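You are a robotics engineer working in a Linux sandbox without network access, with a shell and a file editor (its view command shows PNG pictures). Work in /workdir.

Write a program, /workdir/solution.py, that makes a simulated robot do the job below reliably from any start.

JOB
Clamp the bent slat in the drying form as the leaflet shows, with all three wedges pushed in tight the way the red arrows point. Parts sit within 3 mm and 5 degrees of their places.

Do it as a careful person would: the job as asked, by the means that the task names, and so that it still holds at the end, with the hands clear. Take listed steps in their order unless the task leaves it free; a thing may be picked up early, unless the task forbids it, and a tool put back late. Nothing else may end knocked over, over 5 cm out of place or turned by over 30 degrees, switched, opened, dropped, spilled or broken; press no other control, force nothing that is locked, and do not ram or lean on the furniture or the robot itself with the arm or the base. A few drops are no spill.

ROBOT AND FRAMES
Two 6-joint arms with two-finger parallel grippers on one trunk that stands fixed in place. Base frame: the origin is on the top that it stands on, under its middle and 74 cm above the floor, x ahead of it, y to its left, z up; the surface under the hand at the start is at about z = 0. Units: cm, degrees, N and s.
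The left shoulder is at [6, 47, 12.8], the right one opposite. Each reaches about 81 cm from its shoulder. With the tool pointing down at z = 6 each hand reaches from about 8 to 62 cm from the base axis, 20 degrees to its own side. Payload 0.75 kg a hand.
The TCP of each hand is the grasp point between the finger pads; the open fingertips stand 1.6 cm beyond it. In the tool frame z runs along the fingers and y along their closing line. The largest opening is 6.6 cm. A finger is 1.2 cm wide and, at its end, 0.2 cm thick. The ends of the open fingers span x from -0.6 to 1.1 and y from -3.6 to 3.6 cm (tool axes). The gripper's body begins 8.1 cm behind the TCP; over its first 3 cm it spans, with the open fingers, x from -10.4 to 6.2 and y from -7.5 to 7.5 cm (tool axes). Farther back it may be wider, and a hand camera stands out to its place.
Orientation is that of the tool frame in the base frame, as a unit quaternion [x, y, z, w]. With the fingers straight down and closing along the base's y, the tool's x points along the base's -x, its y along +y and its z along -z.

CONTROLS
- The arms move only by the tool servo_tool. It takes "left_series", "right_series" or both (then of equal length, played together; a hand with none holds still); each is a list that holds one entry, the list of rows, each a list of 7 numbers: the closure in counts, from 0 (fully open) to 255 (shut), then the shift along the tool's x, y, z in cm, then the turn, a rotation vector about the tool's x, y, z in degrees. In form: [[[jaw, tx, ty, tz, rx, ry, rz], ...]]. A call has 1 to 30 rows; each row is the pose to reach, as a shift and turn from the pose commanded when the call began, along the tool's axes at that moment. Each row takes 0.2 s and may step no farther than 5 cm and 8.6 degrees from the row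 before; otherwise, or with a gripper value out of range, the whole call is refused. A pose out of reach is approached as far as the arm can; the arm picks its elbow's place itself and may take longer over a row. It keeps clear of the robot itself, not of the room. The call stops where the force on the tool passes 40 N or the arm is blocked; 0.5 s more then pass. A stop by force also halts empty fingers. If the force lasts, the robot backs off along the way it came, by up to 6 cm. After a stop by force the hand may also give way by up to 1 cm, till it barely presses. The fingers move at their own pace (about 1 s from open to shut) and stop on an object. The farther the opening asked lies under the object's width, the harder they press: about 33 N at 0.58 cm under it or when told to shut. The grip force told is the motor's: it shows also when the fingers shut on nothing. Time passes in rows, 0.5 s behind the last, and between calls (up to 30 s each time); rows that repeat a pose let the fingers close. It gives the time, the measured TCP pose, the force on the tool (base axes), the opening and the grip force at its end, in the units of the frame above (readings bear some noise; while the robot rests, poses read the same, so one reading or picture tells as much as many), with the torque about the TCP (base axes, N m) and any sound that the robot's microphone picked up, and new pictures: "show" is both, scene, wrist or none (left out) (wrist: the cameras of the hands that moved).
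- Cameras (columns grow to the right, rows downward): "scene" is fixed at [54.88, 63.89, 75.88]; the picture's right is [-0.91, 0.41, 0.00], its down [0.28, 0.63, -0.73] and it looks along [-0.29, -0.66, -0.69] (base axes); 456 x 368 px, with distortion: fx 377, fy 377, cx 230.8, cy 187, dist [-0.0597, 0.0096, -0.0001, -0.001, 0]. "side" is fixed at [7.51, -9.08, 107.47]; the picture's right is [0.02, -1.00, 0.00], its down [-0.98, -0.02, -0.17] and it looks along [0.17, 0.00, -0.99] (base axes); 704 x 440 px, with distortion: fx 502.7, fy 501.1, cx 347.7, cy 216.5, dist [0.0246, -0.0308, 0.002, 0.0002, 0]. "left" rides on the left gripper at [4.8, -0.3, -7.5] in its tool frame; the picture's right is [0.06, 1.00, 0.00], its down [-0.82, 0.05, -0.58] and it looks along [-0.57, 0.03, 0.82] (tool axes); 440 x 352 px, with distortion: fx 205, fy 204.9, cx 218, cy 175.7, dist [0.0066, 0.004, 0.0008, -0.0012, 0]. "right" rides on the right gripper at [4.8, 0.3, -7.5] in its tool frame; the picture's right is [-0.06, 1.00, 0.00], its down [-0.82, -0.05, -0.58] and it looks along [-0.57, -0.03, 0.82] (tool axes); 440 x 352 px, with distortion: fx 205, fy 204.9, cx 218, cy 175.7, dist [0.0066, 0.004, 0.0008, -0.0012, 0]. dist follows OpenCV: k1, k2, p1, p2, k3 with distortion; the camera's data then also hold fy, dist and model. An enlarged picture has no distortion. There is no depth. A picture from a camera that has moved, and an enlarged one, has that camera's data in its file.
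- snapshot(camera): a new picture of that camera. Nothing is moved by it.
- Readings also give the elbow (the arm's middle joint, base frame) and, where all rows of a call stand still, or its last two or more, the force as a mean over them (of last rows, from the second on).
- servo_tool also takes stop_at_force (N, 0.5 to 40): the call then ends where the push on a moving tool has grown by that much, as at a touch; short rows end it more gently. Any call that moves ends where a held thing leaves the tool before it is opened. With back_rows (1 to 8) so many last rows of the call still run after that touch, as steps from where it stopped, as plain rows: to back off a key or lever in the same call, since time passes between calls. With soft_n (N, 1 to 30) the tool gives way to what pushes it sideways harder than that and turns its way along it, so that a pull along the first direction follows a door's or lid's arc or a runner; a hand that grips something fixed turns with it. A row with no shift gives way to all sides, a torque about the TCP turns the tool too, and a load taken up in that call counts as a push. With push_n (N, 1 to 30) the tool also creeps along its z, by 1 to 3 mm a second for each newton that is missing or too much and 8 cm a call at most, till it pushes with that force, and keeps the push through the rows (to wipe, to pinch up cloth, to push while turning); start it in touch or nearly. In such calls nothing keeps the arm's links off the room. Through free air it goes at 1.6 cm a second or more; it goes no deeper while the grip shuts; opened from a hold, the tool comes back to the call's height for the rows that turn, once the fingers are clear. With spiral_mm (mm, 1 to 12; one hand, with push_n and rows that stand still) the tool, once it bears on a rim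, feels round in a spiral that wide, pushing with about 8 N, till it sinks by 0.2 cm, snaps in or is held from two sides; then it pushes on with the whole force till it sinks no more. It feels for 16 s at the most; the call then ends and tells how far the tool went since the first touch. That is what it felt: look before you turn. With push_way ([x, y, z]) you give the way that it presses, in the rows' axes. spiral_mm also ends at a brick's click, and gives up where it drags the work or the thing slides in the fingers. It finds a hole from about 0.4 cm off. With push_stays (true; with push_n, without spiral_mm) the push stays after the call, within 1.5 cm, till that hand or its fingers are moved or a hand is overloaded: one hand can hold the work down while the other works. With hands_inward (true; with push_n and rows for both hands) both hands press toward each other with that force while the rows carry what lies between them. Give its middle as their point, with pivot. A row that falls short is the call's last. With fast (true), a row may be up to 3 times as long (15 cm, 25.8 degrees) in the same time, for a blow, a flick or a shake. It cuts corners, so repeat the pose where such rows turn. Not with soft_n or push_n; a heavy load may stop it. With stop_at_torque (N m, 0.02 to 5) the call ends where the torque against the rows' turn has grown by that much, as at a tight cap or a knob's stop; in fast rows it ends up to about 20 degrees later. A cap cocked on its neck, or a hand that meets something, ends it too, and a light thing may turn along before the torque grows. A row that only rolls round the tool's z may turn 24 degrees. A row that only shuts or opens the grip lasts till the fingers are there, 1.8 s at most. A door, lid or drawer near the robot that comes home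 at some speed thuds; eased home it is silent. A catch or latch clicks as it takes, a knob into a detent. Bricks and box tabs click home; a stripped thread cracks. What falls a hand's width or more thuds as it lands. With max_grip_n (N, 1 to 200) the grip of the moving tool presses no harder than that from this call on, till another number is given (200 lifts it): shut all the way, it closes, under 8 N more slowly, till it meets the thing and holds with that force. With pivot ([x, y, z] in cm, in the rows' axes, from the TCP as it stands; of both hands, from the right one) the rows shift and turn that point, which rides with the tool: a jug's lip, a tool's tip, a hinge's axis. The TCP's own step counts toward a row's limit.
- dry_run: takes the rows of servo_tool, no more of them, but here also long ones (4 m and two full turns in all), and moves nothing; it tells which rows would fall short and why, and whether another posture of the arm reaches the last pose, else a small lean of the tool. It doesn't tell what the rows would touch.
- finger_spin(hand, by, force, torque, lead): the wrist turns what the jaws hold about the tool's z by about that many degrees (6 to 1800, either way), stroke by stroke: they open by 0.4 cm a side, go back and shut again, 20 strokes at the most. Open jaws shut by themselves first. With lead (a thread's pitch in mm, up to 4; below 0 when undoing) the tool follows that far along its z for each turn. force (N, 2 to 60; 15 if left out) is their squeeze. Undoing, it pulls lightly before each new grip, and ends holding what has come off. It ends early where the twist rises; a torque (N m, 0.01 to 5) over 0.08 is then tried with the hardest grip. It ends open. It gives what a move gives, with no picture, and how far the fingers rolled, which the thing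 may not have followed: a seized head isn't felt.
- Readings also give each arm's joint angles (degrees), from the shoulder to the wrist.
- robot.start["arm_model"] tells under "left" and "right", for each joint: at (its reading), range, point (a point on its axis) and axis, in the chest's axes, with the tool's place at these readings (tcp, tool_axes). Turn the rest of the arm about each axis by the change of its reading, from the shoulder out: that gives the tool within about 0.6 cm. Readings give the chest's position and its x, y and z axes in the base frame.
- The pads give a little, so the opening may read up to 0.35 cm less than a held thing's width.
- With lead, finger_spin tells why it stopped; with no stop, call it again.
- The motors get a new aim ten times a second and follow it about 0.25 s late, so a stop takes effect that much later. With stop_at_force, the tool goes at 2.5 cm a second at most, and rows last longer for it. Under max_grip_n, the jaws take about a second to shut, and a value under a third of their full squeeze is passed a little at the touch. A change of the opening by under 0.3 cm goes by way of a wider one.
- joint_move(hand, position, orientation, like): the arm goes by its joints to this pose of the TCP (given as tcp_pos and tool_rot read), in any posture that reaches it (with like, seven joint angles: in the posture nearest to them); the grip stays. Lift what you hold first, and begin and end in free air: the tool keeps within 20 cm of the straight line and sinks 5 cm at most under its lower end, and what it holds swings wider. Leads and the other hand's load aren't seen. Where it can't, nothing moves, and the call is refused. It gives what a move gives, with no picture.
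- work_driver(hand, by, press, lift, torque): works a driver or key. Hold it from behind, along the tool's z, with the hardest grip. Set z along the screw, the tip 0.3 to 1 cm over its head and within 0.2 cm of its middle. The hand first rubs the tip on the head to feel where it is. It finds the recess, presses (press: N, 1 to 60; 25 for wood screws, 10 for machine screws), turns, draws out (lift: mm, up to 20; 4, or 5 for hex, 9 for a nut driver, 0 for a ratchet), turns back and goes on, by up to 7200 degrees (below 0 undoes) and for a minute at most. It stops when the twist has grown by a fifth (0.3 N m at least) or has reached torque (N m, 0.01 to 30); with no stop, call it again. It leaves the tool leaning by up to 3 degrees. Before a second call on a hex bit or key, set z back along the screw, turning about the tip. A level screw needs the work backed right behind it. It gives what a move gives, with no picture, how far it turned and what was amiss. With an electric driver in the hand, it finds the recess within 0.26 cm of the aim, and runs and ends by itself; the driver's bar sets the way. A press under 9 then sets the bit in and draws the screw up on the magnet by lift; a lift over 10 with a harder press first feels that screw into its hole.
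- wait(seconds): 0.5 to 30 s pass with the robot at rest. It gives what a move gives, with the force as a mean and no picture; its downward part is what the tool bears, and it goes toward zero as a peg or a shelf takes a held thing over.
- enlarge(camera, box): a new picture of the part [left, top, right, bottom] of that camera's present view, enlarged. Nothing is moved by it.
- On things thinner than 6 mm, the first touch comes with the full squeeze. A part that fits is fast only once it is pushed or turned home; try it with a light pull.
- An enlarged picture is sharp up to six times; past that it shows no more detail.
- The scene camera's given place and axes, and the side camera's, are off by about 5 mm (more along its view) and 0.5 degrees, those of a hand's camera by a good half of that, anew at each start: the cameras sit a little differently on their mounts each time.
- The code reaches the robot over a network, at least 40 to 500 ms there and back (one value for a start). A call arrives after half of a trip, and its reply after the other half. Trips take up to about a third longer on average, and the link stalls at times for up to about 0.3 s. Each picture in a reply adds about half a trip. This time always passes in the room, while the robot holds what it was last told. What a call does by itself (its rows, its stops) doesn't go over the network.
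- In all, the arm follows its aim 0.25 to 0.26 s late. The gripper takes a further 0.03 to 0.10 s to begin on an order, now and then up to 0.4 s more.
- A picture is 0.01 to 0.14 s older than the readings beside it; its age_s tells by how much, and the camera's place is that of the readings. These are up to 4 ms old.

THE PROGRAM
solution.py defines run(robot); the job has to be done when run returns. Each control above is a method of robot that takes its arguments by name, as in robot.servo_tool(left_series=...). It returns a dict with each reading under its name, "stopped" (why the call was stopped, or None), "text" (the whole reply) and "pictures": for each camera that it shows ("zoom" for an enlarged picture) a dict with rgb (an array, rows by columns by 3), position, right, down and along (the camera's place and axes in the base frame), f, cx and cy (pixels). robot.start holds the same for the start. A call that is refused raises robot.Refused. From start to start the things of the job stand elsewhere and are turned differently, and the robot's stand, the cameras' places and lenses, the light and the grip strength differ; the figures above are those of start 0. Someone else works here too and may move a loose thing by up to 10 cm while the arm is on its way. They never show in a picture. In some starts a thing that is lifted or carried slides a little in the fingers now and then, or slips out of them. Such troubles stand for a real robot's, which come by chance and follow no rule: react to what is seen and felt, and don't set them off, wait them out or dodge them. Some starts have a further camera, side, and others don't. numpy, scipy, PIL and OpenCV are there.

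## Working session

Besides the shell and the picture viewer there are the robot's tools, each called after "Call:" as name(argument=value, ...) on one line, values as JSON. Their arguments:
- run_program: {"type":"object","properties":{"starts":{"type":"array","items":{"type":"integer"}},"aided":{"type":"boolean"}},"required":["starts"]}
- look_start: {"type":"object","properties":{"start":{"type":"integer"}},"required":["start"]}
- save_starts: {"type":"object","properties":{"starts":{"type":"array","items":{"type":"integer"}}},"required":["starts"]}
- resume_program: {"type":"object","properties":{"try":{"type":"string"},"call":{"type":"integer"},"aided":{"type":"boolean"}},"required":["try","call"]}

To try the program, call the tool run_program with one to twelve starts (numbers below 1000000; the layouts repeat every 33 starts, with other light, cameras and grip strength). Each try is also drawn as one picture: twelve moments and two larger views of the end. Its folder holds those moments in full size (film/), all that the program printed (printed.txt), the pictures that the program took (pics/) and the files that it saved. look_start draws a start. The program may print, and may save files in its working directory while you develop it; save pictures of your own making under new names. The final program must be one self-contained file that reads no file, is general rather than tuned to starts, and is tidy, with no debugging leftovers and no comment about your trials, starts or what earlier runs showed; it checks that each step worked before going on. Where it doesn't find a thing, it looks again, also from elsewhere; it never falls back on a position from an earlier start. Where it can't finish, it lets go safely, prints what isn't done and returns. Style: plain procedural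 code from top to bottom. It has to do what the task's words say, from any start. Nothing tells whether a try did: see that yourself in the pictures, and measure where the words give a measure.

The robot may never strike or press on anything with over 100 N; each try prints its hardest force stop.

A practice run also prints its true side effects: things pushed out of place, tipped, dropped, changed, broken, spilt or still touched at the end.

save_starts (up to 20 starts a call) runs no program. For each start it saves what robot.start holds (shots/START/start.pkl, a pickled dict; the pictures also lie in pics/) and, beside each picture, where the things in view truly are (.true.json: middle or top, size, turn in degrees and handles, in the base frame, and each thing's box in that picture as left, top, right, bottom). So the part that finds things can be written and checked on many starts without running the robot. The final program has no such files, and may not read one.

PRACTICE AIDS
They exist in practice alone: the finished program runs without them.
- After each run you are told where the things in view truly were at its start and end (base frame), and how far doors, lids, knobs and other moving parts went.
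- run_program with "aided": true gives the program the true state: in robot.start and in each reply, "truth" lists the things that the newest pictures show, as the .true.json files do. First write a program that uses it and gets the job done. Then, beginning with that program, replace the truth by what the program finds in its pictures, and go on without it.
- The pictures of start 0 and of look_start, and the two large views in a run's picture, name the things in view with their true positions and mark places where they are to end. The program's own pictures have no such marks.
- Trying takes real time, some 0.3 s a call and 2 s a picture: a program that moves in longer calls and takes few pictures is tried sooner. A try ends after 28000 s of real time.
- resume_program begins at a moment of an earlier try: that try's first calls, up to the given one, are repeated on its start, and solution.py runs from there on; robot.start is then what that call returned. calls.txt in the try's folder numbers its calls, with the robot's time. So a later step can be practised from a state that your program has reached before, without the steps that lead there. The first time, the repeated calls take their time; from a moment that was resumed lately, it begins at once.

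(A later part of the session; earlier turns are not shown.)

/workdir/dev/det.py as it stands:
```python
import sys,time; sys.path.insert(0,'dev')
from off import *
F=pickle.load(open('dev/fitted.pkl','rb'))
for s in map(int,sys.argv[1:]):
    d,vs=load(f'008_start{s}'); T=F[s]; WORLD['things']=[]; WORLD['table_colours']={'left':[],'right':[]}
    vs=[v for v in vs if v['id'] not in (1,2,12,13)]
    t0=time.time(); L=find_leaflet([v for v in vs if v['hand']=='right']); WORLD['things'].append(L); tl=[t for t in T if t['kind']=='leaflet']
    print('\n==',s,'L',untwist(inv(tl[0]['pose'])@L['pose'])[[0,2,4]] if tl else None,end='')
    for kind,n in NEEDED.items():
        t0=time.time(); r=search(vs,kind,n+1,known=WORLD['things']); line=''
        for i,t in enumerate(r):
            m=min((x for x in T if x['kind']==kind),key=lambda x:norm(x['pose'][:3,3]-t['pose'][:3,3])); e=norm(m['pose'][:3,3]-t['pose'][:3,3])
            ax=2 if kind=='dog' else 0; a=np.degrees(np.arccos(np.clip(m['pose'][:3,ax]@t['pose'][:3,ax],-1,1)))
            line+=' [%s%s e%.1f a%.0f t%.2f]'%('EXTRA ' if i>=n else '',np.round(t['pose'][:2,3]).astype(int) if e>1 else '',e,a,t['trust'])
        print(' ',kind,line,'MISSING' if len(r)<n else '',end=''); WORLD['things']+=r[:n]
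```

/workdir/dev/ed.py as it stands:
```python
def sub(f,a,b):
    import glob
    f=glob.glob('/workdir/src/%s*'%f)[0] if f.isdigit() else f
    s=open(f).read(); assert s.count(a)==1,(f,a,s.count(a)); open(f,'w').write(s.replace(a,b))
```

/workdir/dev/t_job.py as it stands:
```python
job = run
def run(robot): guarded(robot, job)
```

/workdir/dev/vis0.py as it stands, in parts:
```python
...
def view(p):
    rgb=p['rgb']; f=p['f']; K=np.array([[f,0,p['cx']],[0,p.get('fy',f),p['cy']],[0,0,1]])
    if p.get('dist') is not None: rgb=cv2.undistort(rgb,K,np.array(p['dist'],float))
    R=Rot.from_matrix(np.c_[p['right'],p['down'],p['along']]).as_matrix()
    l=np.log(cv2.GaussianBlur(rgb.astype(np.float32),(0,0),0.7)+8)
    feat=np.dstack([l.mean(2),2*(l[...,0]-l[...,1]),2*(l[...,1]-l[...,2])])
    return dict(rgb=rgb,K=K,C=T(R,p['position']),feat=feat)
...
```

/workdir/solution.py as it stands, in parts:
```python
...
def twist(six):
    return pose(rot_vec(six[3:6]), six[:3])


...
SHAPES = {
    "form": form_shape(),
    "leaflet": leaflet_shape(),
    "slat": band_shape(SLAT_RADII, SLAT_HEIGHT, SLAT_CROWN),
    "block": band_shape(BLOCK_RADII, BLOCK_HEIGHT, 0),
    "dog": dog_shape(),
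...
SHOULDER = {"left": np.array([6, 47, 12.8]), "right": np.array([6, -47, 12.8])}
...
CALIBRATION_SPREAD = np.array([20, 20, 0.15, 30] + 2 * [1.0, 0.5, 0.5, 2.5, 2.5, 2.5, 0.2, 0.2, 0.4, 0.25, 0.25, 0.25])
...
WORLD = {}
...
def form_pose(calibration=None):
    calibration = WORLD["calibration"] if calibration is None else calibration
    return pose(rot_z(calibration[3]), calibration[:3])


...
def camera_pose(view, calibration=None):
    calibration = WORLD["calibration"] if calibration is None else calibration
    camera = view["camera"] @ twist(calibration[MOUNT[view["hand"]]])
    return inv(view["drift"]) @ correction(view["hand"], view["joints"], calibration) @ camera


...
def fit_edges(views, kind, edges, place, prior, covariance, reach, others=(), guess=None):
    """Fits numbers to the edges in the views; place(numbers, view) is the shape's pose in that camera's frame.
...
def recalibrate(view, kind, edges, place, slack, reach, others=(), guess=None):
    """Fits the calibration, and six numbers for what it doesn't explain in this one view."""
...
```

```bash
cd /workdir && cat > /tmp/e1.py <<'EOF'
import sys
sys.path.insert(0,'dev')
from ed import sub
sub('30','''    numbers, covariance, share, found = fit_edges(
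        [view], kind, edges, lambda trial, _: twist(trial[count:]) @ place(trial[:count]),
        np.r_[WORLD["calibration"], np.zeros(6)], covariance, reach, others, None
        if guess is None else np.r_[guess, np.zeros(6)])
''','''    prior = np.r_[WORLD["calibration"], np.zeros(6)]
    guess = prior if guess is None else np.r_[guess, np.zeros(6)]
    numbers, covariance, share, found = fit_edges(
        [view], kind, edges, lambda trial, _: twist(trial[count:]) @ place(trial[:count]),
        prior, covariance, reach, others, guess)
''')
sub('30','''    others = WORLD["things"]
    fits = [recalibrate(view, "form", SHAPES["form"]["edges"],
                        lambda trial: inv(camera_pose(view, trial)) @ form_pose(trial),
                        [0.04, 0.04, 0.04, 0.1, 0.1, 0.1], 1.5 if search else 0.35, others, guess) for guess in guesses]
''','''
    def place(trial):
        return inv(camera_pose(view, trial)) @ form_pose(trial)

    edges, slack, reach = SHAPES["form"]["edges"], [0.04, 0.04, 0.04, 0.1, 0.1, 0.1], 1.5 if search else 0.35
    fits = [recalibrate(view, "form", edges, place, slack, reach, WORLD["things"], guess) for guess in guesses]
''')
sub('60','''    fits = [fit_edges(views, thing["kind"], edges, place, np.r_[-slide * view["tool"][2, :3], 0, angle, 0], covariance,
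                      0.45)
            for slide, angle in itertools.product((0, 0.6, 1.2, 1.8), swing * np.arange(-2, 3))]
''','''    priors = [np.r_[-slide * view["tool"][2, :3], 0, angle, 0]
              for slide, angle in itertools.product((0, 0.6, 1.2, 1.8), swing * np.arange(-2, 3))]
    fits = [fit_edges(views, thing["kind"], edges, place, prior, covariance, 0.45) for prior in priors]
''')
sub('90','''    WORLD.update(robot=robot, reply=robot.start, arms=arms, things=[], held={}, shunned=[], form_found=False,
                 wall=np.inf,
                 calibration=np.r_[30.0, -5.0, np.zeros(26)], covariance=np.diag(CALIBRATION_SPREAD ** 2),
                 table_colours={hand: [] for hand in SHOULDER})
''','''    WORLD.update(robot=robot, reply=robot.start, arms=arms, things=[], held={}, shunned=[],
                 form_found=False, wall=np.inf, table_colours={hand: [] for hand in SHOULDER},
                 calibration=np.r_[30.0, -5.0, np.zeros(26)], covariance=np.diag(CALIBRATION_SPREAD ** 2))
''')
sub('20','''    spots = np.array([[0, 0, -2, 4], [0, 4, -7, 4.5], [0, -4, -7, 4.5], [-7, 0, -11, 4.5], [2, 0, -9, 4.5],
                      [0, 0, -15, 4.5]])
''','''    spots = np.array([[0, 0, -2, 4.0], [0, 4, -7, 4.5], [0, -4, -7, 4.5],
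                      [-7, 0, -11, 4.5], [2, 0, -9, 4.5], [0, 0, -15, 4.5]])
''')
EOF
python3 /tmp/e1.py && dev/build.sh t_job.py && cat src/40_finding.py; awk 'length>120' solution.py | head
```

```text
# ---------------------------------------------------------------- finding the parts
# Each material's looks against the table: share, then mean and spread of brightness, saturation and redness.

COLOURS = {
    "table": [(0.88, 0.01, 0, 0, 0.12, 0.04, 0.02), (0.07, -0.25, -0.25, -0.01, 0.7, 0.13, 0.03),
              (0.05, -0.5, 0.05, 0, 0.4, 0.07, 0.03)],
    "form": [(0.6, 0.28, -0.09, -0.06, 0.19, 0.04, 0.02), (0.25, 0.51, -0.1, -0.11, 0.24, 0.09, 0.03),
             (0.15, -0.52, 0.19, -0.06, 0.5, 0.19, 0.13)],
    "wedge": [(0.37, -0.3, 0.57, 0.23, 0.35, 0.13, 0.045), (0.35, 0.23, 0.33, 0.21, 0.15, 0.09, 0.035),
              (0.13, 0.3, 0.05, 0.1, 0.3, 0.14, 0.04), (0.15, -1.35, 0.82, 0.22, 0.45, 0.17, 0.06)],
    "overexposed wedge": [(0.6, 0.2, 0.1, 0.04, 0.18, 0.17, 0.05)],
    "dog": [(0.5, -0.58, 0.49, 0.05, 0.25, 0.1, 0.035), (0.25, -0.25, 0.2, 0.08, 0.25, 0.13, 0.035),
            (0.25, -1.17, 0.55, 0.04, 0.38, 0.14, 0.05)],
    "slat": [(0.38, -0.85, 0.93, -0.28, 0.26, 0.1, 0.05), (0.38, 0.24, 0.3, -0.22, 0.15, 0.17, 0.06),
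             (0.24, -0.47, 0.67, -0.2, 0.28, 0.12, 0.07)],
    "block": [(0.52, 0.49, -0.23, -0.07, 0.14, 0.1, 0.05), (0.18, -0.64, 0.36, -0.14, 0.2, 0.09, 0.03),
              (0.17, -0.28, 0.15, -0.11, 0.18, 0.08, 0.025), (0.13, 0.15, -0.07, -0.07, 0.17, 0.07, 0.03)],
    "stand": [(0.6, 0.55, 0.06, -0.15, 0.16, 0.09, 0.04), (0.34, -0.07, 0.2, -0.15, 0.25, 0.09, 0.05),
              (0.06, -0.84, 0.61, -0.25, 0.25, 0.15, 0.1)],
}
BANDS = ("slat", "block")
NEEDED = {"stand": 1, "slat": 1, "block": 1, "wedge": 3, "dog": 3}

# The ways in which a part can rest: its axes, how usual that is, and by how many degrees its tilt is open.
RESTS = {
    "stand": [(np.eye(3), 1, 0.3)],
    "slat": [(np.eye(3), 1, 0.3), (rot_y(90), 0.8, 0.6), (rot_y(-90), 0.8, 0.6)],
    "block": [(np.eye(3), 1, 0.3), (rot_y(90), 0.8, 0.6), (rot_y(-90), 0.8, 0.6)],
    "wedge": [(np.eye(3), 1, 0.3), (rot_y(WEDGE_ANGLE) @ rot_x(90), 0.85, 1), (rot_y(-90), 0.8, 1)],
    "dog": [(np.eye(3), 1, 0.3), (rot_y(90), 1, 1.5), (rot_y(180), 0.85, 0.3), (rot_y(35), 0.88, 8),
            (rot_y(62), 0.88, 8), (rot_y(118), 0.8, 8)],
}
# A part that has fallen against something may lean any way.
LEANINGS = {kind: [(rot_x(pitch) @ rot_y(roll), 1, 4) for pitch in (-9, 9) for roll in (-90, -55, -20, 20, 55, 90)]
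            for kind in BANDS}
LEANINGS["wedge"] = [(rot_y(pitch) @ rot_x(roll), 1, 8) for pitch in (-40, 0, 40) for roll in (-60, -25, 25, 60)]
ANCHORS = {
    "stand": [[x, 0, 0] for x in (-6, -3, 0, 3, 6)],
    "slat": np.c_[arc(30.6, 30.6, 24, 12), np.zeros(13)],
    "block": np.c_[arc(32.2, 32.2, 24, 12), np.zeros(13)],
    "wedge": [[x, 0, 0] for x in (-2, -0.7, 0.7, 2)],
    "dog": [[0, 0, z] for z in (-2.4, -0.8, 0.8, 2.4)],
}


def pixel_rays(view, step):
    """The camera's place, and rays of unit depth through the middles of squares of pixels."""
    rows, columns = (np.arange(size // step) * step + (step - 1) / 2 for size in view["mask"].shape)
    flat = (np.dstack(np.meshgrid(columns, rows)) - view["centre"]) / view["focal"]
    camera = camera_pose(view)
    return camera[:3, 3], np.dstack([flat, np.ones(flat.shape[:2])]) @ camera[:3, :3].T


def depth_map(view, things, step):
    """Depth of the given things for each square of pixels; zero where the fingers hide the scene."""
    eye, rays = pixel_rays(view, step)
    depth = np.min([first_hit(thing, eye, rays.reshape(-1, 3)) for thing in things], axis=0).reshape(rays.shape[:2])
    hidden = view["mask"][step // 2::step, step // 2::step][:len(depth), :depth.shape[1]] > 0
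    return np.where(hidden, 0, np.minimum(depth, 500))


def fixtures():
    return [thing for thing in obstacles() if thing["kind"] in ("form", "leaflet")]


def against_table(view):
    """Features less those of the table nearby, which takes out the light's colour and its fall-off."""
    eye, rays = pixel_rays(view, 8)
    spots = eye - rays * eye[2] / np.minimum(rays[..., 2:], -1e-3)
    table = (depth_map(view, fixtures(), 8) == 500) & (abs(spots[..., :2] - [28, 0]) < [32, 58]).all(2)
    coarse = view["features"][4::8, 4::8][:len(rays), :rays.shape[1]]
    samples = WORLD["table_colours"][view["hand"]]
    if table.mean() > 0.15 or not samples:
        samples.append(np.median(coarse[table], axis=0))
    usual = np.median(samples, axis=0)
    weight = np.float32(table * np.exp(-norm((coarse - usual) / [1.0, 0.09, 0.09], axis=2) ** 2))[..., None]
    sums = cv2.GaussianBlur(np.dstack([coarse * weight, weight]), (0, 0), view["focal"][0] / 50)
    local = np.float32((sums[..., :3] + 0.003 * usual) / (sums[..., 3:] + 0.003))
    return view["features"] - cv2.resize(local, view["mask"].shape[::-1])


def likeness(view):
    """For each kind of part, how much each pixel looks like it (from -1 to 1), and the fixtures' depth."""
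    if "likeness" not in view:
        light, red, yellow = np.moveaxis(against_table(view), 2, 0)
        colour = (light, red + yellow, red - yellow)
        density = {name: sum(share / np.prod(numbers[3:]) * np.exp(-0.5 * sum(
            ((channel - mean) / spread) ** 2 for channel, mean, spread in zip(colour, numbers[:3], numbers[3:])))
            for share, *numbers in swatches).astype(np.float32) for name, swatches in COLOURS.items()}
        density["wedge"] += view["glare"] * density["overexposed wedge"]
        depths = [np.float32(depth_map(view, things, 3)) for things in (fixtures()[:1], fixtures())]
        form, view["depth"] = (cv2.resize(depth, light.shape[::-1], interpolation=cv2.INTER_NEAREST)
                               for depth in depths)
        behind = np.where(form < 500, density["form"], density["table"]) + np.where(view["depth"] < form, 60, 0.5)
        parts = sum(density[kind] for kind in NEEDED)
        rivals = {kind: behind + 0.15 * (parts - density[kind]) for kind in NEEDED}
        view["likeness"] = {kind: np.float32((density[kind] - rivals[kind]) / (density[kind] + rivals[kind] + 2))
                            for kind in NEEDED}
        view["likeness"]["block"][(form < 500) & (view["likeness"]["block"] < 0)] *= 0.1
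    return view["likeness"]


def evidence(views, kind, known, around, radius):
    """Per view: the camera, and a picture of likeness and free depth from which the known parts are taken out."""
    layers = []
    for view in views:
        to_camera = inv(camera_pose(view))
        spot = apply(to_camera, around)
        slant = (np.array(view["mask"].shape[::-1]) / 2 + 10) / view["focal"]
        if (abs(spot[:2]) - slant * spot[2] < radius * np.hypot(1, slant)).all():
            layer = np.dstack([likeness(view)[kind], view["depth"]])
            for thing in known:
                blank_out(layer, view, to_camera, thing)
            layers.append((view, to_camera, layer))
    return layers


def blank_out(layer, view, to_camera, thing):
    for outline, bottom, top in SHAPES[thing["kind"]]["solids"]:
        pieces = [outline[[k, k + 1, -k - 2, -k - 1]] for k in range(len(outline) // 2 - 1)]
        for piece in pieces if thing["kind"] in BANDS else [outline]:
            points = apply(to_camera @ thing["pose"], [[*corner, z] for corner in piece for z in (bottom, top)])
            if points[:, 2].min() > 1:
                hull = cv2.convexHull(np.int32(np.round(project(view, points))))
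                cv2.fillConvexPoly(layer, hull, (-0.3, 500))
                cv2.polylines(layer, [hull], True, (-0.3, 500), 3)


def rate_poses(layers, kind, poses, thinning=1):
    """For each pose, the likeness summed over the part's outline in all views, and the area seen."""
    skin = SHAPES[kind]["skin"][::thinning].astype(np.float32)
    merit, area = np.zeros(len(poses)), np.zeros(len(poses))
    for view, to_camera, layer in layers:
        placed = np.float32(to_camera @ poses)
        axes = placed[:, :3, :3].transpose(0, 2, 1)
        points = skin[:, :3] @ axes + placed[:, None, :3, 3]
        facing = np.maximum(-np.einsum("nmk,nmk->nm", skin[:, 3:6] @ axes, points), 0) / norm(points, axis=2)
        found = sample(layer, project(view, points))
        weight = facing * skin[:, 6] * thinning * (found[..., 1] > points[..., 2] - 0.5) * (points[..., 2] > 2)
        merit, area = merit + (weight * found[..., 0]).sum(1), area + weight.sum(1)
    return merit, area


def support_height(points):
    x, y, _ = np.moveaxis(apply(inv(form_pose()), points), -1, 0)
    former = (np.hypot(x - ARC_CENTRE, y) < 29.7) & (abs(y) < 13.3) & (x < 8)
    return WORLD["calibration"][2] + np.where(former, 6.0, np.where((abs(x) < 8.6) & (abs(y) < 17.6), BOARD_TOP, 0))


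def set_down(kind, poses):
    """The poses, lowered or raised till the part rests on the table or the form."""
    edges = SHAPES[kind]["edges"]
    points = edges[::len(edges) // 120 + 1, :3] @ poses[:, :3, :3].transpose(0, 2, 1) + poses[:, None, :3, 3]
    poses = poses.copy()
    poses[:, 2, 3] += (support_height(points) - points[..., 2]).max(1)
    return poses


def likely_spots(layers, around, radius, count):
    """Places over which the views agree best that there is something of the right colour."""
    xs, ys = (np.arange(max(middle - radius, low), min(middle + radius, high), 0.6)
              for middle, low, high in zip(around, (-8, -72), (70, 60)))
    grid = np.dstack([*np.meshgrid(xs, ys), np.zeros((len(ys), len(xs)))])
    grid[..., 2] = support_height(grid)
    merit = []
    for height in (1.2, 2.6, 4.4):
        total, seen = 0, 0.7
        for view, to_camera, layer in layers:
            points = apply(to_camera, grid + [0, 0, height])
            found = sample(layer, project(view, points))
            visible = (found[..., 1] > points[..., 2]) & (points[..., 2] > 2)
            total, seen = total + visible * found[..., 0], seen + visible
        merit.append(total / seen)
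    merit = np.tensordot([1, 0.5, 0.3], np.maximum(np.minimum.accumulate(merit) + 0.3, 0), 1)
    merit = cv2.GaussianBlur(merit, (0, 0), 1.2) - 1.3 * cv2.GaussianBlur(merit, (0, 0), 6)
    spots = []
    while len(spots) < count and merit.max() > 0.05:
        spots.append(grid.reshape(-1, 3)[merit.argmax()])
        merit[norm(grid - spots[-1], axis=2) < 3.5] = 0
    return spots


def along_arc(angle, radius=31.4):
    """Slides a slat or block along its own curve."""
    return shift(radius, 0, 0) @ pose(rot_z(angle)) @ shift(-radius, 0, 0)


def best_rest(layers, kind, spot, rests):
    """The resting pose near a spot that explains the views best."""
    random, results = np.random.default_rng(0), []
    for axes, usual, loose in rests:
        turns = [rot_z(yaw) @ axes for yaw in range(0, 360, 12 if kind in BANDS else 20)]
        poses = set_down(kind, np.array([pose(turn, spot - turn @ anchor) for turn in turns
                                         for anchor in ANCHORS[kind]]))
        merit, _ = rate_poses(layers, kind, poses, 3)
        if results and merit.max() < 0.25 * max(result[0] for result in results):
            continue
        poses, leaning = poses[np.argsort(-merit)[:8]], loose > 3
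        spread = [0.5, 0.5, 0, 0, 0, 3] if kind in BANDS else [1, 1, 0, 0, 0, 15]
        spread += leaning * np.array([0, 0, 0.5, 1.8 * loose, 1.8 * loose, 0])
        for size in np.repeat((0.9, 0.6, 0.35, 0.2), 3 if leaning else 1):
            tried = [pose(rot_vec(step[3:]) @ parent[:3, :3], parent[:3, 3] + step[:3])
                     for step, parent in zip(random.normal(size=(56, 6)) * size * spread, itertools.cycle(poses))]
            if kind in BANDS:
                tried = [placed @ along_arc(6 * size * random.normal()) for placed in tried]
            tried = np.r_[poses, tried]
            poses = set_down(kind, tried)
            if leaning:
                poses[:, 2, 3] = np.maximum(poses[:, 2, 3], tried[:, 2, 3])
            merit, area = rate_poses(layers, kind, poses)
            order = np.argsort(-merit)[:5]
            poses = poses[order]
        results.append((merit[order[0]] * usual, area[order[0]], poses[0], loose))
    merit, area, found, loose = max(results, key=lambda result: result[0])
    return {"kind": kind, "pose": found, "loose": loose, "merit": merit, "area": area}


def measure(views, thing, spread, reach):
    """A thing's pose fitted to its edges, and the share of them found; spread is by the base's axes."""
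    start = thing["pose"]

    def moved(numbers):
        return pose(rot_vec(numbers[3:]) @ start[:3, :3], start[:3, 3] + numbers[:3])

    cameras = {id(view): inv(camera_pose(view)) for view in views}
    others = [other for other in obstacles([thing]) if other["kind"] != thing["kind"] or
              norm(other["pose"][:3, 3] - start[:3, 3]) > 2]
    numbers, _, share, found = fit_edges(views, thing["kind"], SHAPES[thing["kind"]]["edges"],
                                         lambda trial, view: cameras[id(view)] @ moved(trial), np.zeros(6),
                                         np.diag(np.square(spread)), reach, others)
    return moved(numbers), share * min(1, found / 20)


def views_showing(views, spot, count):
    """The views that show a spot from nearest, those that have it out of the picture or behind a finger last."""
    def rank(view):
        seen = apply(inv(camera_pose(view)), [spot])
        return norm(seen) + 15 * (sample(255 - view["mask"], project(view, seen))[0] < 255)

    return sorted(views, key=rank)[:count]


def examine(views, kind, spot, known, rests):
    """The part of a kind that best fits the views at a spot, either way round, with a trust from 0 to 1."""
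    size = np.ptp(SHAPES[kind]["edges"][:, :3], axis=0).max()
    layers = evidence(views, kind, known, spot, size)
    thing = best_rest(layers, kind, spot, rests)
    clarity = thing["merit"] / (thing["area"] + 0.4 * size ** 1.5)
    if clarity < 0.1:
        return {**thing, "trust": 0}
    nearest = views_showing([view for view, _, _ in layers], spot, 5)
    starts = [thing["pose"]]
    if kind == "wedge" or kind in ("dog", "slat") and abs(thing["pose"][2, 2]) < 0.2:
        starts.append(pose(rot_z(180) @ thing["pose"][:3, :3], thing["pose"][:3, 3]))
    if kind in BANDS:
        starts += [thing["pose"] @ along_arc(angle) for angle in (-1.6, 1.6)]
    if kind == "dog" and abs(thing["pose"][2, 2]) > 0.99:
        starts.append(thing["pose"] @ pose(rot_y(180)))
    spread = [0.4, 0.4, 0.4 if thing["loose"] > 3 else 0.1, thing["loose"], thing["loose"], 5]
    fits = [measure(nearest, {"kind": kind, "pose": start}, spread, 0.5) for start in starts]
    merits, _ = rate_poses(layers, kind, np.array([fit[0] for fit in fits]))
    scores = [share + merit / thing["merit"] + 0.04 * found[2, 2] for (found, share), merit in zip(fits, merits)]
    found, share = fits[np.argmax(scores)]
    return {"kind": kind, "pose": found, "loose": thing["loose"], "trust": clarity ** 0.5 * share}


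def edge_strength(views, grid):
    """For twelve directions, how clearly the views show an edge that runs that way at each point of a level grid."""
    total, seen = 0, 0.5
    for view in views:
        pixels = project(view, apply(inv(camera_pose(view)), grid))
        clear = sample(cv2.erode(255 - view["mask"], np.ones((7, 7), np.uint8), borderValue=0), pixels) == 255
        down, along = np.gradient(sample(view["features"], pixels) * np.float32([1, 2, 2]), axis=(0, 1))
        steps = np.array([norm(down * np.cos(angle) - along * np.sin(angle), axis=2)
                          for angle in np.radians(range(0, 180, 15))])
        total, seen = total + clear * np.clip((steps - 2 * np.roll(steps, 6, 0)) / 0.04, 0, 1), seen + clear
    return np.float32([cv2.GaussianBlur(layer, (0, 0), 0.8) for layer in total / seen])


def block_on_board(views, known):
    """The block standing on the board, whose colour it shares: found by the outline of its top alone."""
    views = views_showing(views, form_pose()[:3, 3], 5)
    cell, xs, ys = 0.2, np.arange(-130, 130), np.arange(-175, 175)
    heights, others = np.full((len(ys), len(xs)), BOARD_TOP + BLOCK_HEIGHT), fixtures() + known
    grid = apply(form_pose(), np.dstack([*np.meshgrid(xs * cell, ys * cell), heights]))
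    taken = np.min([distance_to(thing, grid.reshape(-1, 3) - [0, 0, 1.5], 0.1) for thing in others], axis=0) < -0.25
    strength = edge_strength(views, grid) - taken.reshape(grid.shape[:2])
    outline = prism_edges(band_outline(BLOCK_RADII, 1), None, 0, 0.8)
    guesses = []
    for yaw in range(0, 360, 2):
        corners = np.int32(np.round(outline[:, :3] @ rot_z(yaw).T / cell))[:, :2] + 80
        ways = np.int32(np.round((bearing(outline[:, 3:5].T) + yaw) / 15)) % 12
        merit = sum(strength[way, y:y + len(ys) - 160, x:x + len(xs) - 160] for way, (x, y) in zip(ways, corners))
        row, column = np.unravel_index(merit.argmax(), merit.shape)
        middle = grid[row + 80, column + 80] - [0, 0, BLOCK_HEIGHT / 2]
        guesses.append((merit.max(), pose(rot_z(yaw + WORLD["calibration"][3]), middle)))
    fits = [measure(views, {"kind": "block", "pose": placed}, [0.4, 0.4, 0.1, 0.4, 0.4, 2], 0.5)
            for _, placed in sorted(guesses, key=lambda guess: -guess[0])[:8]]
    fits = [(found, share * all(distance_to(thing, apply(found, ANCHORS["block"])).min() > 0.3 for thing in others))
            for found, share in fits]
    found, share = max(fits, key=lambda fit: fit[1])
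    return {"kind": "block", "pose": found, "loose": 0.4, "trust": 2.5 * (share - 0.6)}


def at_station(views, kind, station):
    """A dog or wedge at its station, where its neighbours hide much of its colour: found by its edges alone."""
    seat = form_pose() @ place_of(kind, station)
    views = views_showing(views, seat[:3, 3], 3)
    fits = [measure(views, {"kind": kind, "pose": seat @ shift(-short, 0, 0)}, [0.3, 0.3, 0.1, 0.5, 0.5, 2], 0.45)
            for short in ((0, 0.8, 1.6) if kind == "wedge" else (0,))]
    found, share = max(fits, key=lambda fit: fit[1])
    return {"kind": kind, "pose": found, "loose": 0.6, "trust": 2.5 * (share - 0.6)}


def search(views, kind, count, around=(30, -5, 0), radius=75, known=(), leaning=False):
    """Up to count parts of a kind that the views show within a radius, the surest first."""
    known, found = [thing for thing in known if thing["kind"] in NEEDED], []
    if kind == "block" and distance_to(fixtures()[0], np.array([around]), radius)[0] < radius:
        found = [thing for thing in [block_on_board(views, known)] if thing["trust"] > 0.3]
    for station in range(3) if kind in ("dog", "wedge") else ():
        seat = form_pose() @ place_of(kind, station)
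        if not occupant(kind, station, known) and norm(seat[:2, 3] - around[:2]) < radius:
            found += [thing for thing in [at_station(views, kind, station)] if thing["trust"] > 0.15]
    layers = evidence(views, kind, known, around, radius)
    for spot in likely_spots(layers, around, radius, 2 * count + 4) if layers else ():
        if all(distance_to(thing, spot[None] + [0, 0, 1.2])[0] > 1.5 for thing in found if thing["trust"] > 0.4):
            others = known + [other for other in found if other["trust"] > 0.4]
            thing = examine(views, kind, spot, others, RESTS[kind])
            if leaning and kind in LEANINGS and 0 < thing["trust"] < 0.62:
                leant = max((examine(views, kind, spot, others, [rest]) for rest in LEANINGS[kind]),
                            key=lambda fit: fit["trust"])
                thing = leant if leant["trust"] > 1.15 * thing["trust"] else thing
            twins = [other for other in found if norm(other["pose"][:3, 3] - thing["pose"][:3, 3]) < 2.2]
            if thing["trust"] > max([0.15] + [twin["trust"] for twin in twins]):
                found = [other for other in found if not any(other is twin for twin in twins)] + [thing]
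        if sum(thing["trust"] > 0.55 for thing in found) >= count:
            break
    return sorted(found, key=lambda thing: -thing["trust"])[:count]


def find_leaflet(views):
    """The leaflet's easel behind the form: where the sheet's pale rim stands out most."""
    skin = SHAPES["leaflet"]["skin"]
    inner, outer = skin[skin[:, 6] > 0, :3], skin[skin[:, 6] < 0, :3]
    pale = [np.dstack([cv2.GaussianBlur(view["features"] @ np.float32([1, -1, -1]), (0, 0), 1.5),
                       np.float32(view["mask"] == 0)]) for view in views]
    best = np.array([17, 0, 0])
    for spans, steps in (((12, 20, 15), (1.0, 1.3, 3)), ((1, 2, 3), (0.25, 0.4, 0.75))):
        offsets = [np.arange(-span, span + 0.01, step) for span, step in zip(spans, steps)]
        tried = best + np.array(list(itertools.product(*offsets)))
        poses = np.array([form_pose() @ pose(rot_z(yaw) @ rot_x(90), (x, y, 0)) for x, y, yaw in tried])
        merit = np.zeros(len(poses))
        for view, image in zip(views, pale):
            placed = np.float32(inv(camera_pose(view)) @ poses)
            axes, origins = placed[:, :3, :3].transpose(0, 2, 1), placed[:, None, :3, 3]
            a, b = (sample(image, project(view, np.float32(rim) @ axes + origins)) for rim in (inner, outer))
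            merit += (np.clip(a[..., 0] - b[..., 0], -0.3, 0.6) * (a[..., 1] * b[..., 1] > 0.99)).sum(1)
        best = tried[merit.argmax()]
    return {"kind": "leaflet", "pose": poses[merit.argmax()]}
    if 'file' not in k and e is not None and not isinstance(e, Trouble): say('EXC', repr(e)[:80], [(f.name, f.lineno) for f in traceback.extract_tb(e.__traceback__) if f.name != 'g'][-4:])
def brief(m): return '%s yaw %.1f tilt %.1f' % (m[:3, 3], bearing(m[:3, 0]), np.degrees(np.arccos(np.clip(abs(m[2, 2]), -1, 1))))
wrapped('send', lambda r, c, hand, goals, **o: (r['stopped'] or o) and say('    send', hand, {k: v for k, v in o.items() if k != 'push_way'}, 'moved', tool_pose(hand)[:3, 3] - c, 'F', r[hand + '_contact_force'], (r['stopped'] or '')[:160], [l for l in r['text'].split('\n') if 'spiral' in l or 'sound' in l][:2]), lambda hand, *a, **k: tool_pose(hand)[:3, 3])
wrapped('settle', lambda r, c, hand, goal, *a, **k: r > 0.15 and say('    settle', hand, 'left %.2f' % r, tool_pose(hand)[:3, 3] - goal[:3, 3], 'in %.1f s' % (WORLD['reply']['time_s'] - c)), lambda *a, **k: WORLD['reply']['time_s'])
wrapped('search', lambda r, c, views, kind, *a, **k: say('  search', kind, [v['id'] for v in views][:4], ['%s t%.2f' % (brief(t['pose']), t['trust']) for t in r], 'cpu %.1f' % WORLD['cpu']))
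wrapped('plan_carry', lambda r, c, thing, *a: say('  plan', thing['kind'], thing['pose'][:3, 3], 'cost %.1f' % r['cost'], r.get('hand'), r.get('grip'), r.get('final'), 'cpu %.1f' % WORLD['cpu']))
wrapped('pick_up', lambda r, c, thing, plan: say(' pick', thing['kind'], r, 'opening', opening(plan['hand'])), lambda thing, plan: say(' PICK', thing['kind'], plan['hand'], brief(plan['from'] @ GRIPS[thing['kind']][plan['grip']]['pose']), '->', brief(plan['to'] @ GRIPS[thing['kind']][plan['grip']]['pose'])))
wrapped('lies_as_known', lambda r, c, views, thing, *a: say('   lies', thing['kind'], r, WORLD['best'][0][1], [b[1].split()[-3] for b in WORLD['best'][1:]] or '', 'change', untwist(inv(c) @ thing['pose'])), lambda views, thing, *a: (WORLD.update(best=[]), thing['pose'])[1])
wrapped('measure_in_hand', lambda r, c, hand, *a: say('   in hand', max(WORLD['best'])[1], 'change', untwist(shift(-FINGERTIP) @ WORLD['held'][hand]['in_hand'] @ inv(c) @ shift(FINGERTIP)), 'opening', opening(hand)), lambda hand, *a: WORLD['held'][hand]['in_hand'])
wrapped('plan_push', lambda r, c, thing, spot, d, length, *a, **k: say(' push', thing['kind'], r[0], brief(r[1]), 'length %.2f' % length))
```

```bash
cd /workdir && cat src/50_planning.py; sed -n 200,290p src/10_geometry.py
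```

```text
# ---------------------------------------------------------------- choosing grips and postures
# A grip is the tool's pose in the part's frame, with the part's width between the fingers.

def make_grip(axes, tip, width, cost=0.0):
    return {"pose": pose(axes, np.array(tip) - axes @ FINGERTIP), "width": width, "cost": cost}


def dog_grip(tilt):
    """Grips that have the camera look along the dog cost more, since they show little of it and hide the hole."""
    axes = pointing_down(0, tilt)
    tip = axes[:, 2] * 0.6 + [0, 0, 1.7 if abs(tilt) < 60 else 0.9]
    return make_grip(axes, tip, 2 * DOG_RADIUS, 4 * np.exp(-((tilt - 25) / 22) ** 2))


def wedge_grip(axes):
    """Across the thickness near the thick end; from far over the thin end, in the middle, so that it can't swing."""
    if axes[0, 2] < -0.6:
        return make_grip(axes, (-0.2, 0, 0.25), 1.8)
    return make_grip(axes, (-1.7, 0, WEDGE_HEIGHT / 2 - 0.95), 2.12)


def flat_wedge_grip(axes):
    """Across the height of a wedge that lies on its side."""
    axes = rot_x(-90) @ axes
    return make_grip(axes, axes[:, 2] * 0.25 - [1.5, 0, 0], WEDGE_HEIGHT)


def band_grips(radii, height, crown, depth):
    """Grips across the thickness of a band that stands, and across the height of one that lies."""
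    grips = [make_grip(pointing_down(yaw, tilt), (0, 0, height / 2 - depth), np.ptp(radii))
             for yaw in (90, 270) for tilt in range(-35, 36, 7)]
    for side, yaw, tilt, angle in itertools.product((1, -1), (90, 270), (-18, 0, 18), (0, 7, -7, 14, -14)):
        lower = crown * (angle / ARC_HALF_ANGLE) ** 2
        tip = (-side * (np.ptp(radii) / 2 - 0.2), 0, -lower / 2)
        grip = make_grip(rot_y(90 * side) @ pointing_down(yaw, tilt), tip, height - lower + 0.2, abs(angle) / 2)
        grips.append({**grip, "pose": along_arc(angle, np.mean(radii)) @ grip["pose"]})
    return grips


GRIPS = {
    "slat": band_grips(SLAT_RADII, SLAT_HEIGHT, SLAT_CROWN, 3.2),
    "block": band_grips(BLOCK_RADII, BLOCK_HEIGHT, 0, 2.1),
    "wedge": [wedge_grip(pointing_down(yaw, tilt)) for yaw in (0, 180) for tilt in range(-48, 49, 8)]
    + [flat_wedge_grip(pointing_down(yaw, tilt)) for yaw in (0, 180) for tilt in (-46, -40, -20, 0, 20, 40, 46)],
    "dog": [dog_grip(side * tilt) for tilt in (12, 24, 36, 45, 54, 70, 90, 110, 135) for side in (1, -1)]
    + [dog_grip(0), dog_grip(180)],
}
RAISING_ROLL = {"slat": 61, "block": 52}
BENCH_HALF_WIDTH = 51
SYMMETRIES = {"slat": [np.eye(4)], "block": [np.eye(4)], "wedge": [np.eye(4), pose(rot_x(180))],
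              "dog": [pose(rot_z(angle)) for angle in range(0, 360, 15)]}


def above(tool, height, back=0.0):
    return shift(0, 0, height) @ tool @ shift(0, 0, -back)


def way_out(tool):
    """The most upward direction in which the fingers slide off a part: straight up but for a hand rolled a little."""
    across = tool[:3, 1] * (0.15 < abs(tool[2, 1]) < 0.76)
    return unit([0, 0, 1] - across[2] * across)


def clearing_height(kind, placed, tool):
    """How far the tool must rise for its fingertips to clear the part that they grip."""
    top = (apply(placed, SHAPES[kind]["edges"][:, :3]) @ way_out(tool)).max()
    return min(top - apply(tool, FINGERTIP) @ way_out(tool) + 1.0, 5.5)


def clear_of(kind, placed, tool, back=0.0):
    """The tool drawn up off a part, and then back along its fingers."""
    return shift(clearing_height(kind, placed, tool) * way_out(tool)) @ tool @ shift(0, 0, -back)


def posture_cost(hand, tool):
    """Grows near the joints' limits, at long reach, near the arm's foot or the other arm, and near failed poses."""
    margin = joint_margin(hand, tool)
    foot = norm(apply(tool, HAND_CORE) - SHOULDER[hand] + [0, 0, 9.7], axis=1).min() - 15
    if margin < 2 or foot < -0.3:
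        return np.inf
    reach = norm(apply(tool, [0, 0, -HAND_LENGTH]) - SHOULDER[hand])
    crowding = max(0, 28 - norm(tool[:2, 3] - parking_pose(OTHER[hand])[:2, 3]))
    failed = sum(side == hand and norm(untwist(inv(other) @ tool) / [9, 9, 9, 25, 25, 25]) < 1
                 for side, other in WORLD["shunned"])
    return (0.12 * max(0, 14 - margin) + (max(0, reach - 49) / 6.5) ** 2 + 4 * max(0, 1.6 - foot) ** 2 + 0.5 * crowding
            + 9 * failed)


def room_cost(hand, tool, width, things, handled=()):
    """Grows as the fingers come near other things, or the rest of the arm near anything."""
    balls = arm_balls(hand, tool, width)
    fingers = balls_clearance(balls[balls[:, 3] == 0], things)
    body = balls_clearance(balls[balls[:, 3] > 0], [*things, *handled])
    return np.inf if fingers < 0.03 or body < 0.7 else 5 * max(0, 0.6 - fingers) + 1.2 * max(0, 2.5 - body)


def stances(kind, placed, things, margins, only=None, rolled=False):
    """For each hand and grip, the best way to hold a part at a pose: cost, tool pose, part's pose and opening."""
    best, part = {}, {"kind": kind, "pose": placed}
    for hand, (number, grip) in itertools.product(SHOULDER, enumerate(GRIPS[kind])):
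        if only is not None and (hand, number) not in only:
            continue
        options = []
        for twin in (placed @ symmetry for symmetry in SYMMETRIES[kind]):
            tool = twin @ grip["pose"]
            if rolled or abs(tool[2, 1]) < (0.15 if kind == "dog" else 0.74) and tool[2, 2] < -0.55:
                cost = posture_cost(hand, tool) + 7 * (1 + tool[2, 2]) + grip["cost"] / 2
                if cost < np.inf:
                    high = clear_of(kind, placed, tool, 4)
                    options.append((cost + 0.5 * posture_cost(hand, high), tool, twin, high))
        for cost, tool, twin, high in sorted(options, key=lambda option: option[0]):
            if cost >= best.get((hand, number), [np.inf])[0]:
                break
            for extra, margin in enumerate(margins):
                width = min(grip["width"] + margin, FULL_OPENING)
                total = cost + 1.5 * extra + room_cost(hand, tool, width, things, [part])
                if total < best.get((hand, number), [np.inf])[0] and room_cost(hand, high, width, things) < np.inf:
                    best[hand, number] = (total, tool, twin, width)
    return best


def pair_up(picks, puts):
    """The cheapest hand and grip that serve both to pick a part up and to put it down."""
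    plans = [{"cost": picks[key][0] + puts[key][0], "hand": key[0], "grip": key[1], "from": picks[key][2],
              "opening": picks[key][3], "to": puts[key][2]} for key in picks if key in puts]
    return min(plans, key=lambda plan: plan["cost"], default={"cost": np.inf})


def free_spots(thing, count):
    """Open places on the table to set a part down on, within easy reach of an arm."""
    size = 16 if thing["kind"] in BANDS else 7
    spots = np.array([[x, y, 3.0] for x in range(12, 50, 3) for y in range(-48, 49, 3)])
    feet = np.min([norm(spots[:, :2] - shoulder[:2], axis=1) for shoulder in SHOULDER.values()], axis=0)
    bounds = [feet - 11, norm(spots[:, :2], axis=1) - 10, BENCH_HALF_WIDTH - abs(spots[:, 1] - form_pose()[1, 3])]
    room = np.min([distance_to(other, spots, 20) for other in obstacles([thing])] + bounds, axis=0)
    merit = np.minimum(room - size, 3) - 0.04 * norm(spots - thing["pose"][:3, 3], axis=1) - 0.1 * abs(feet - 33)
    merit[room < size - 2.5] = -np.inf
    chosen = []
    while len(chosen) < count and merit.max() > -np.inf:
        chosen.append(spots[merit.argmax()])
        merit[norm(spots - chosen[-1], axis=1) < 13] = -np.inf
    return chosen


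def interim_poses(thing):
    """Stable poses in which a part may be set down to be gripped anew."""
    kind, upright = thing["kind"], thing["pose"][2, 2] > 0.97
    fallen = {"dog": [rot_y(90)], "wedge": [axes for axes, _, _ in RESTS["wedge"]]}
    rests = [np.eye(3)] if upright or kind in BANDS else fallen[kind]
    for spot, axes in itertools.product(free_spots(thing, 4), rests):
        for yaw in range(0, 360, 360 if kind == "dog" and upright else 45):
            yield set_down(kind, pose(rot_z(yaw) @ axes, spot)[None])[0]


def stood_up(kind, placed):
    """The upright pose that a band leaning past its tipping point falls into."""
    return set_down(kind, pose(rot_z(bearing(placed[:3, 1]) - 90), placed[:3, 3])[None])[0]


def plan_raising(thing, picks, things):
    """How to take a band that lies on its side to an open place, rolled so far that it tips upright when let go."""
    kind, plans = thing["kind"], [{"cost": np.inf}]
    lean = rot_y(-np.sign(thing["pose"][2, 0]) * (90 - RAISING_ROLL[kind]))
    for spot, yaw in itertools.product(free_spots(thing, 5), range(0, 360, 20)):
        leaning = set_down(kind, pose(rot_z(yaw) @ lean, spot)[None])[0]
        room = min(distance_to(other, apply(leaning, SHAPES[kind]["edges"][::6, :3])).min() for other in things)
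        if room > 1.5:
            plan = pair_up(picks, stances(kind, above(leaning, 1.5), things, (0,), picks, True))
            plans.append({**plan, "cost": plan["cost"] + max(0, 5 - room), "to": leaning, "final": False})
    return min(plans, key=lambda plan: plan["cost"])


def one_regrip_before(interims, puts):
    """For each hand and grip, the best stance at an interim pose from which a new grip leads on to one of the puts."""
    best = {}
    for holds in interims:
        onward = pair_up(holds, puts)["cost"] + 6
        for key, (cost, *stance) in holds.items():
            if cost + onward < best.get(key, [np.inf])[0]:
                best[key] = (cost + onward, *stance)
    return best


def plan_carry(thing, goal, by_way=True):
    """How to bring a part to its goal; where one grip won't do it well, the plan leads to an interim pose."""
    kind, things = thing["kind"], obstacles([thing])
    picks, puts = stances(kind, thing["pose"], things, (1.6, 0.7)), stances(kind, goal, things, (0.7,))
    if not puts:
        raise Trouble(f"no hand has room to put the {kind} in its place")
    if kind in BANDS and abs(thing["pose"][2, 2]) < 0.7 and by_way:
        return plan_raising(thing, picks, things)
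    plan = {**pair_up(picks, puts), "final": True}
    if plan["cost"] > 14 and by_way and picks:
        interims = [stances(kind, interim, things, (1.6,)) for interim in interim_poses(thing)]
        for _ in range(3):
            puts = one_regrip_before(interims, puts)
            plan = min(plan, {**pair_up(picks, puts), "final": False}, key=lambda option: option["cost"])
    return plan


def plan_push(thing, spot, direction, length, hands):
    """Hand and tool pose with the shut fingertips leading at a spot, to push along a level direction."""
    things, options = obstacles([thing]), []
    sides = ((180, 16), (0, 25), (90, 29), (270, 29))
    for hand, (yaw, lead), more, lean in itertools.product(hands, sides, (0, 8), (0, -15, 15, -30, 30)):
        axes = rot_z(bearing(direction)) @ rot_x(lean) @ rot_y(-lead - more) @ pointing_down(yaw)
        front = {180: [0.86, 0, 0], 0: [-0.12, 0, 0], 90: [0.37, -0.15, 0], 270: [0.37, 0.15, 0]}[yaw]
        tool = pose(axes, spot - axes @ (np.array(front) + [0, 0, FINGERTIP[2]]))
        stroke = [shift(direction * reach) @ tool for reach in np.linspace(-0.6, length, 2 + int(abs(length) / 4))]
        ends = (stroke[0], stroke[-1], above(stroke[0], 5))
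        cost = sum(posture_cost(hand, end) for end in ends) / 2 + 7 * (1 + tool[2, 2])
        options.append((cost + 0.004 * abs(way_state(hand, tool)[3] - way_state(hand, tool_pose(hand))[3])
                        + 1.5 * (hand != hands[0]), hand, tool, stroke))
    best = (np.inf, None, None)
    for cost, hand, tool, stroke in sorted(options, key=lambda option: option[0]):
        if cost < best[0]:
            cost += max(room_cost(hand, end, 0, things, [thing]) for end in stroke)
            best = min(best, (cost, hand, tool), key=lambda option: option[0])
    if best[0] == np.inf:
        raise Trouble(f"no hand has room to push the {thing['kind']}")
    return best[1:]


def plan_shove(thing):
    """Stance, direction and length of the shortest push that brings a hemmed-in part to where it can be gripped."""
    things, placed, plans = obstacles([thing]), thing["pose"], []
    level = placed[:3, np.argmin(abs(placed[2, :3]))]
    for direction in (rot_z(bearing(level) + angle)[:, 0] for angle in range(0, 360, 90)):
        for length in range(2, 19, 2):
            corners = corners_of(thing) + length * direction + [0, 0, 0.4]
            if min(distance_to(other, corners).min() for other in things) < -0.2:
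                break
            holds = stances(thing["kind"], shift((length - 1.5) * direction) @ placed, things, (1.6,))
            if sum(hold[0] < 9 for hold in holds.values()) > 2:
                plans.append((length, direction))
                break
    for length, direction in sorted(plans, key=lambda plan: plan[0]):
        behind = placed[:3, 3] - 20 * direction
        spot = behind + direction * first_hit(thing, behind, direction[None])[0]
        try:
            return plan_push(thing, spot, direction, length, nearest_hands(spot)), direction, length
        except Trouble:
            continue
    raise Trouble(f"there is no way to grip the {thing['kind']} and bring it to its place")


def plan_look(points, distance, hands, unlike, skip, facing):
    """Hand and tool pose whose camera shows points from a distance, from another side than the poses unlike.

    With facing, a bearing, it looks that way at a slant.
    """
    options, things, spot = [], obstacles(), (points.min(0) + points.max(0)) / 2
    yaws = range(0, 360, 20) if facing is None else facing + np.array([-7, 0, 7])
    tilts = (-20, 0, 18) if facing is None else (-24, -14, -4)
    for hand, yaw, tilt in itertools.product(hands, yaws, tilts):
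        axes, view = pointing_down(yaw, tilt), WORLD["first_views"][hand]
        eye = spot - axes @ [-0.31, 0, 0.95] * distance
        tool = pose(axes, eye - axes @ CAMERA)
        cost = posture_cost(hand, tool) + 0.02 * abs(tilt - 8) + 2 * (hand != hands[0])
        if cost < np.inf:
            pixels = project(view, apply(inv(view["camera"]) @ view["tool"] @ inv(tool), points))
            cost += 10 * np.mean(sample(255 - view["mask"], pixels) < 255)
            cost += 0.004 * abs(way_state(hand, tool)[3] - way_state(hand, tool_pose(hand))[3])
            cost += sum(max(0, 5 - norm(untwist(inv(other) @ tool)[3:]) / 20) for other in unlike)
            options.append((cost, hand, tool, eye))
    best = (np.inf, None, None)
    for cost, hand, tool, eye in sorted(options, key=lambda option: option[0]):
        if cost < best[0] and balls_clearance(arm_balls(hand, tool, FULL_OPENING), things) > 2.5:
            hits = np.min([first_hit(thing, eye, points - eye) for thing in obstacles(skip)], axis=0)
            best = min(best, (cost + 6 * np.mean(hits < 1 - 0.6 / distance), hand, tool), key=lambda option: option[0])
    if best[0] == np.inf:
        raise Trouble("no camera can be brought to look there")
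    return best[1:]
                       (circle((0, 0), 0.78), shoulder, DOG_LENGTH / 2),
                       (circle((0, 0), 0.7, 8), 0.2 - DOG_LENGTH / 2, shoulder)]}


def form_shape():
    """The form, with its origin on the table under the board's middle and x from the holes to the former."""
    solids = [(rectangle(-8.98, 8.98, -18, 18), 0, BOARD_TOP),
              (np.r_[arc(ARC_CENTRE - 0.03, 30.0, 26.98), [[8.23, -13.61], [8.23, 13.61]]], BOARD_TOP, 6.0)]
    for side in (1, -1):
        stop = np.c_[rectangle(*sorted((0, side * 1.5)), 28.65, 33.2), np.zeros(4)]
        solids.append((apply(station_frame(side * 27.58, 0), stop)[:, :2], BOARD_TOP, 4.8))
    marks = [circle(hole, 0.805) for hole in HOLES]
    marks += [circle(screw, 0.41, 6) for screw in itertools.product((7.57, -7.57), (16.615, -16.615))]
    arrow = [[-4.79, 0.2], [-4.79, -0.2], [-3.21, -0.2], [-3.21, -0.69], [-2.02, 0], [-3.21, 0.69], [-3.21, 0.2]]
    marks += [apply(station_frame(angle, 36.66), np.c_[arrow, np.zeros(7)])[:, :2] for angle in STATIONS]
    edges = [prism_edges(*solid, 0.6) for solid in solids] + [prism_edges(mark, None, BOARD_TOP) for mark in marks]
    return {"solids": solids, "edges": np.vstack(edges)}


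def leaflet_shape():
    """The leaflet's easel, with its origin in the middle of the front foot, x to the back, y up and z along it."""
    up = rot_z(-SHEET_LEAN)[:, 1]
    facing = rot_z(-SHEET_LEAN) @ [-1, 0, 0]
    skin = []
    for inset, weight in ((0.75, 1), (-0.75, -1)):
        spots = [(inset, z) for z in np.linspace(-19, 19, 14)]
        spots += [(rise, side * (SHEET_HALF_WIDTH - inset)) for rise in range(2, 24, 3) for side in (1, -1)]
        skin += [[*(up * rise + [0, 0, z]), *facing, weight] for rise, z in spots]
    outline = np.array([[0, 0], [LEAFLET_DEPTH, 0], up[:2] * SHEET_LENGTH])
    return {"solids": [(outline, -SHEET_HALF_WIDTH, SHEET_HALF_WIDTH)], "skin": np.array(skin)}


SHAPES = {
    "form": form_shape(),
    "leaflet": leaflet_shape(),
    "slat": band_shape(SLAT_RADII, SLAT_HEIGHT, SLAT_CROWN),
    "block": band_shape(BLOCK_RADII, BLOCK_HEIGHT, 0),
    "dog": dog_shape(),
    "wedge": prism_shape(WEDGE_OUTLINE, WEDGE_HEIGHT, 0.9, 0.3),
    "stand": prism_shape(rectangle(-8.5, 8.5, -1.8, 1.8), 2.6, 1.3, 0.5),
}


def cross_2d(a, b):
    return a[..., 0] * b[..., 1] - a[..., 1] * b[..., 0]


def first_hit(thing, origin, rays):
    """How far along each ray, in lengths of that ray, the thing is met."""
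    local = inv(thing["pose"])
    origin, all_rays = apply(local, origin), rays @ local[:3, :3].T + 1e-9
    nearest = np.full(len(rays), np.inf)
    for outline, bottom, top in SHAPES[thing["kind"]]["solids"]:
        box = (np.array([[*outline.min(0), bottom], [*outline.max(0), top]]) - origin)[:, None] / all_rays
        near = np.maximum(box.min(0).max(1), 0) < box.max(0).min(1)
        if not near.any():
            continue
        rays = all_rays[near]
        sides, corners = np.roll(outline, -1, 0) - outline, outline - origin[:2]
        across = cross_2d(rays[:, None], sides) + 1e-12
        far, along = cross_2d(corners, sides) / across, cross_2d(corners, rays[:, None]) / across
        crossing, z = (along >= 0) & (along < 1), origin[2] + far * rays[:, 2:]
        hit = np.where(crossing & (far > 0) & (z > bottom) & (z < top), far, np.inf).min(1)
        for level in (bottom, top):
            reach = (level - origin[2]) / rays[:, 2]
            inside = (crossing & (far > reach[:, None])).sum(1) % 2 == 1
            hit = np.where(inside & (reach > 0), np.minimum(hit, reach), hit)
        nearest[near] = np.minimum(nearest[near], hit)
    return nearest


def distance_to(thing, points, within=7.0):
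    """Signed distance of points from a thing, told up to about the distance within."""
    points = apply(inv(thing["pose"]), points)
    nearest = np.full(len(points), within)
    for outline, bottom, top in SHAPES[thing["kind"]]["solids"]:
        near = ((points > np.r_[outline.min(0), bottom] - within)
                & (points < np.r_[outline.max(0), top] + within)).all(1)
        if near.any():
            sides, offsets = np.roll(outline, -1, 0) - outline, points[near, None, :2] - outline
            along = np.clip((offsets * sides).sum(2) / (sides * sides).sum(1), 0, 1)
            flat = norm(offsets - along[..., None] * sides, axis=2).min(1)
            spans = (offsets[..., 1] >= 0) != (offsets[..., 1] >= sides[:, 1])
            inside = (spans & (cross_2d(sides, offsets) * sides[:, 1] > 0)).sum(1) % 2 == 1
            flat, high = np.where(inside, -flat, flat), np.maximum(bottom - points[near, 2], points[near, 2] - top)
            gap = np.hypot(np.maximum(flat, 0), np.maximum(high, 0)) + np.minimum(np.maximum(flat, high), 0)
            nearest[near] = np.minimum(nearest[near], gap)
    return nearest
```

```bash
cd /workdir && timeout 500 python3 dev/det.py 1 2>&1 | tail -15; python3 -m pyflakes dev/sol.py 2>&1 | head
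```

```text
== 1 L [ 0.1  -0.65 -0.64]  stand  [ e0.1 a0 t0.72] [EXTRA [22 57] e92.3 a88 t0.35]   slat  [ e0.0 a0 t0.75] [EXTRA [38 62] e44.3 a65 t0.25]   block  [ e0.1 a0 t0.82] [EXTRA [54 -6] e44.7 a70 t0.21]   wedge  [ e0.1 a0 t0.81] [ e0.0 a0 t0.77] [ e0.1 a0 t0.72]   dog  [ e0.0 a0 t0.64] [ e0.3 a178 t0.59] [ e0.3 a0 t0.53] 
python3.13: No module named pyflakes
```

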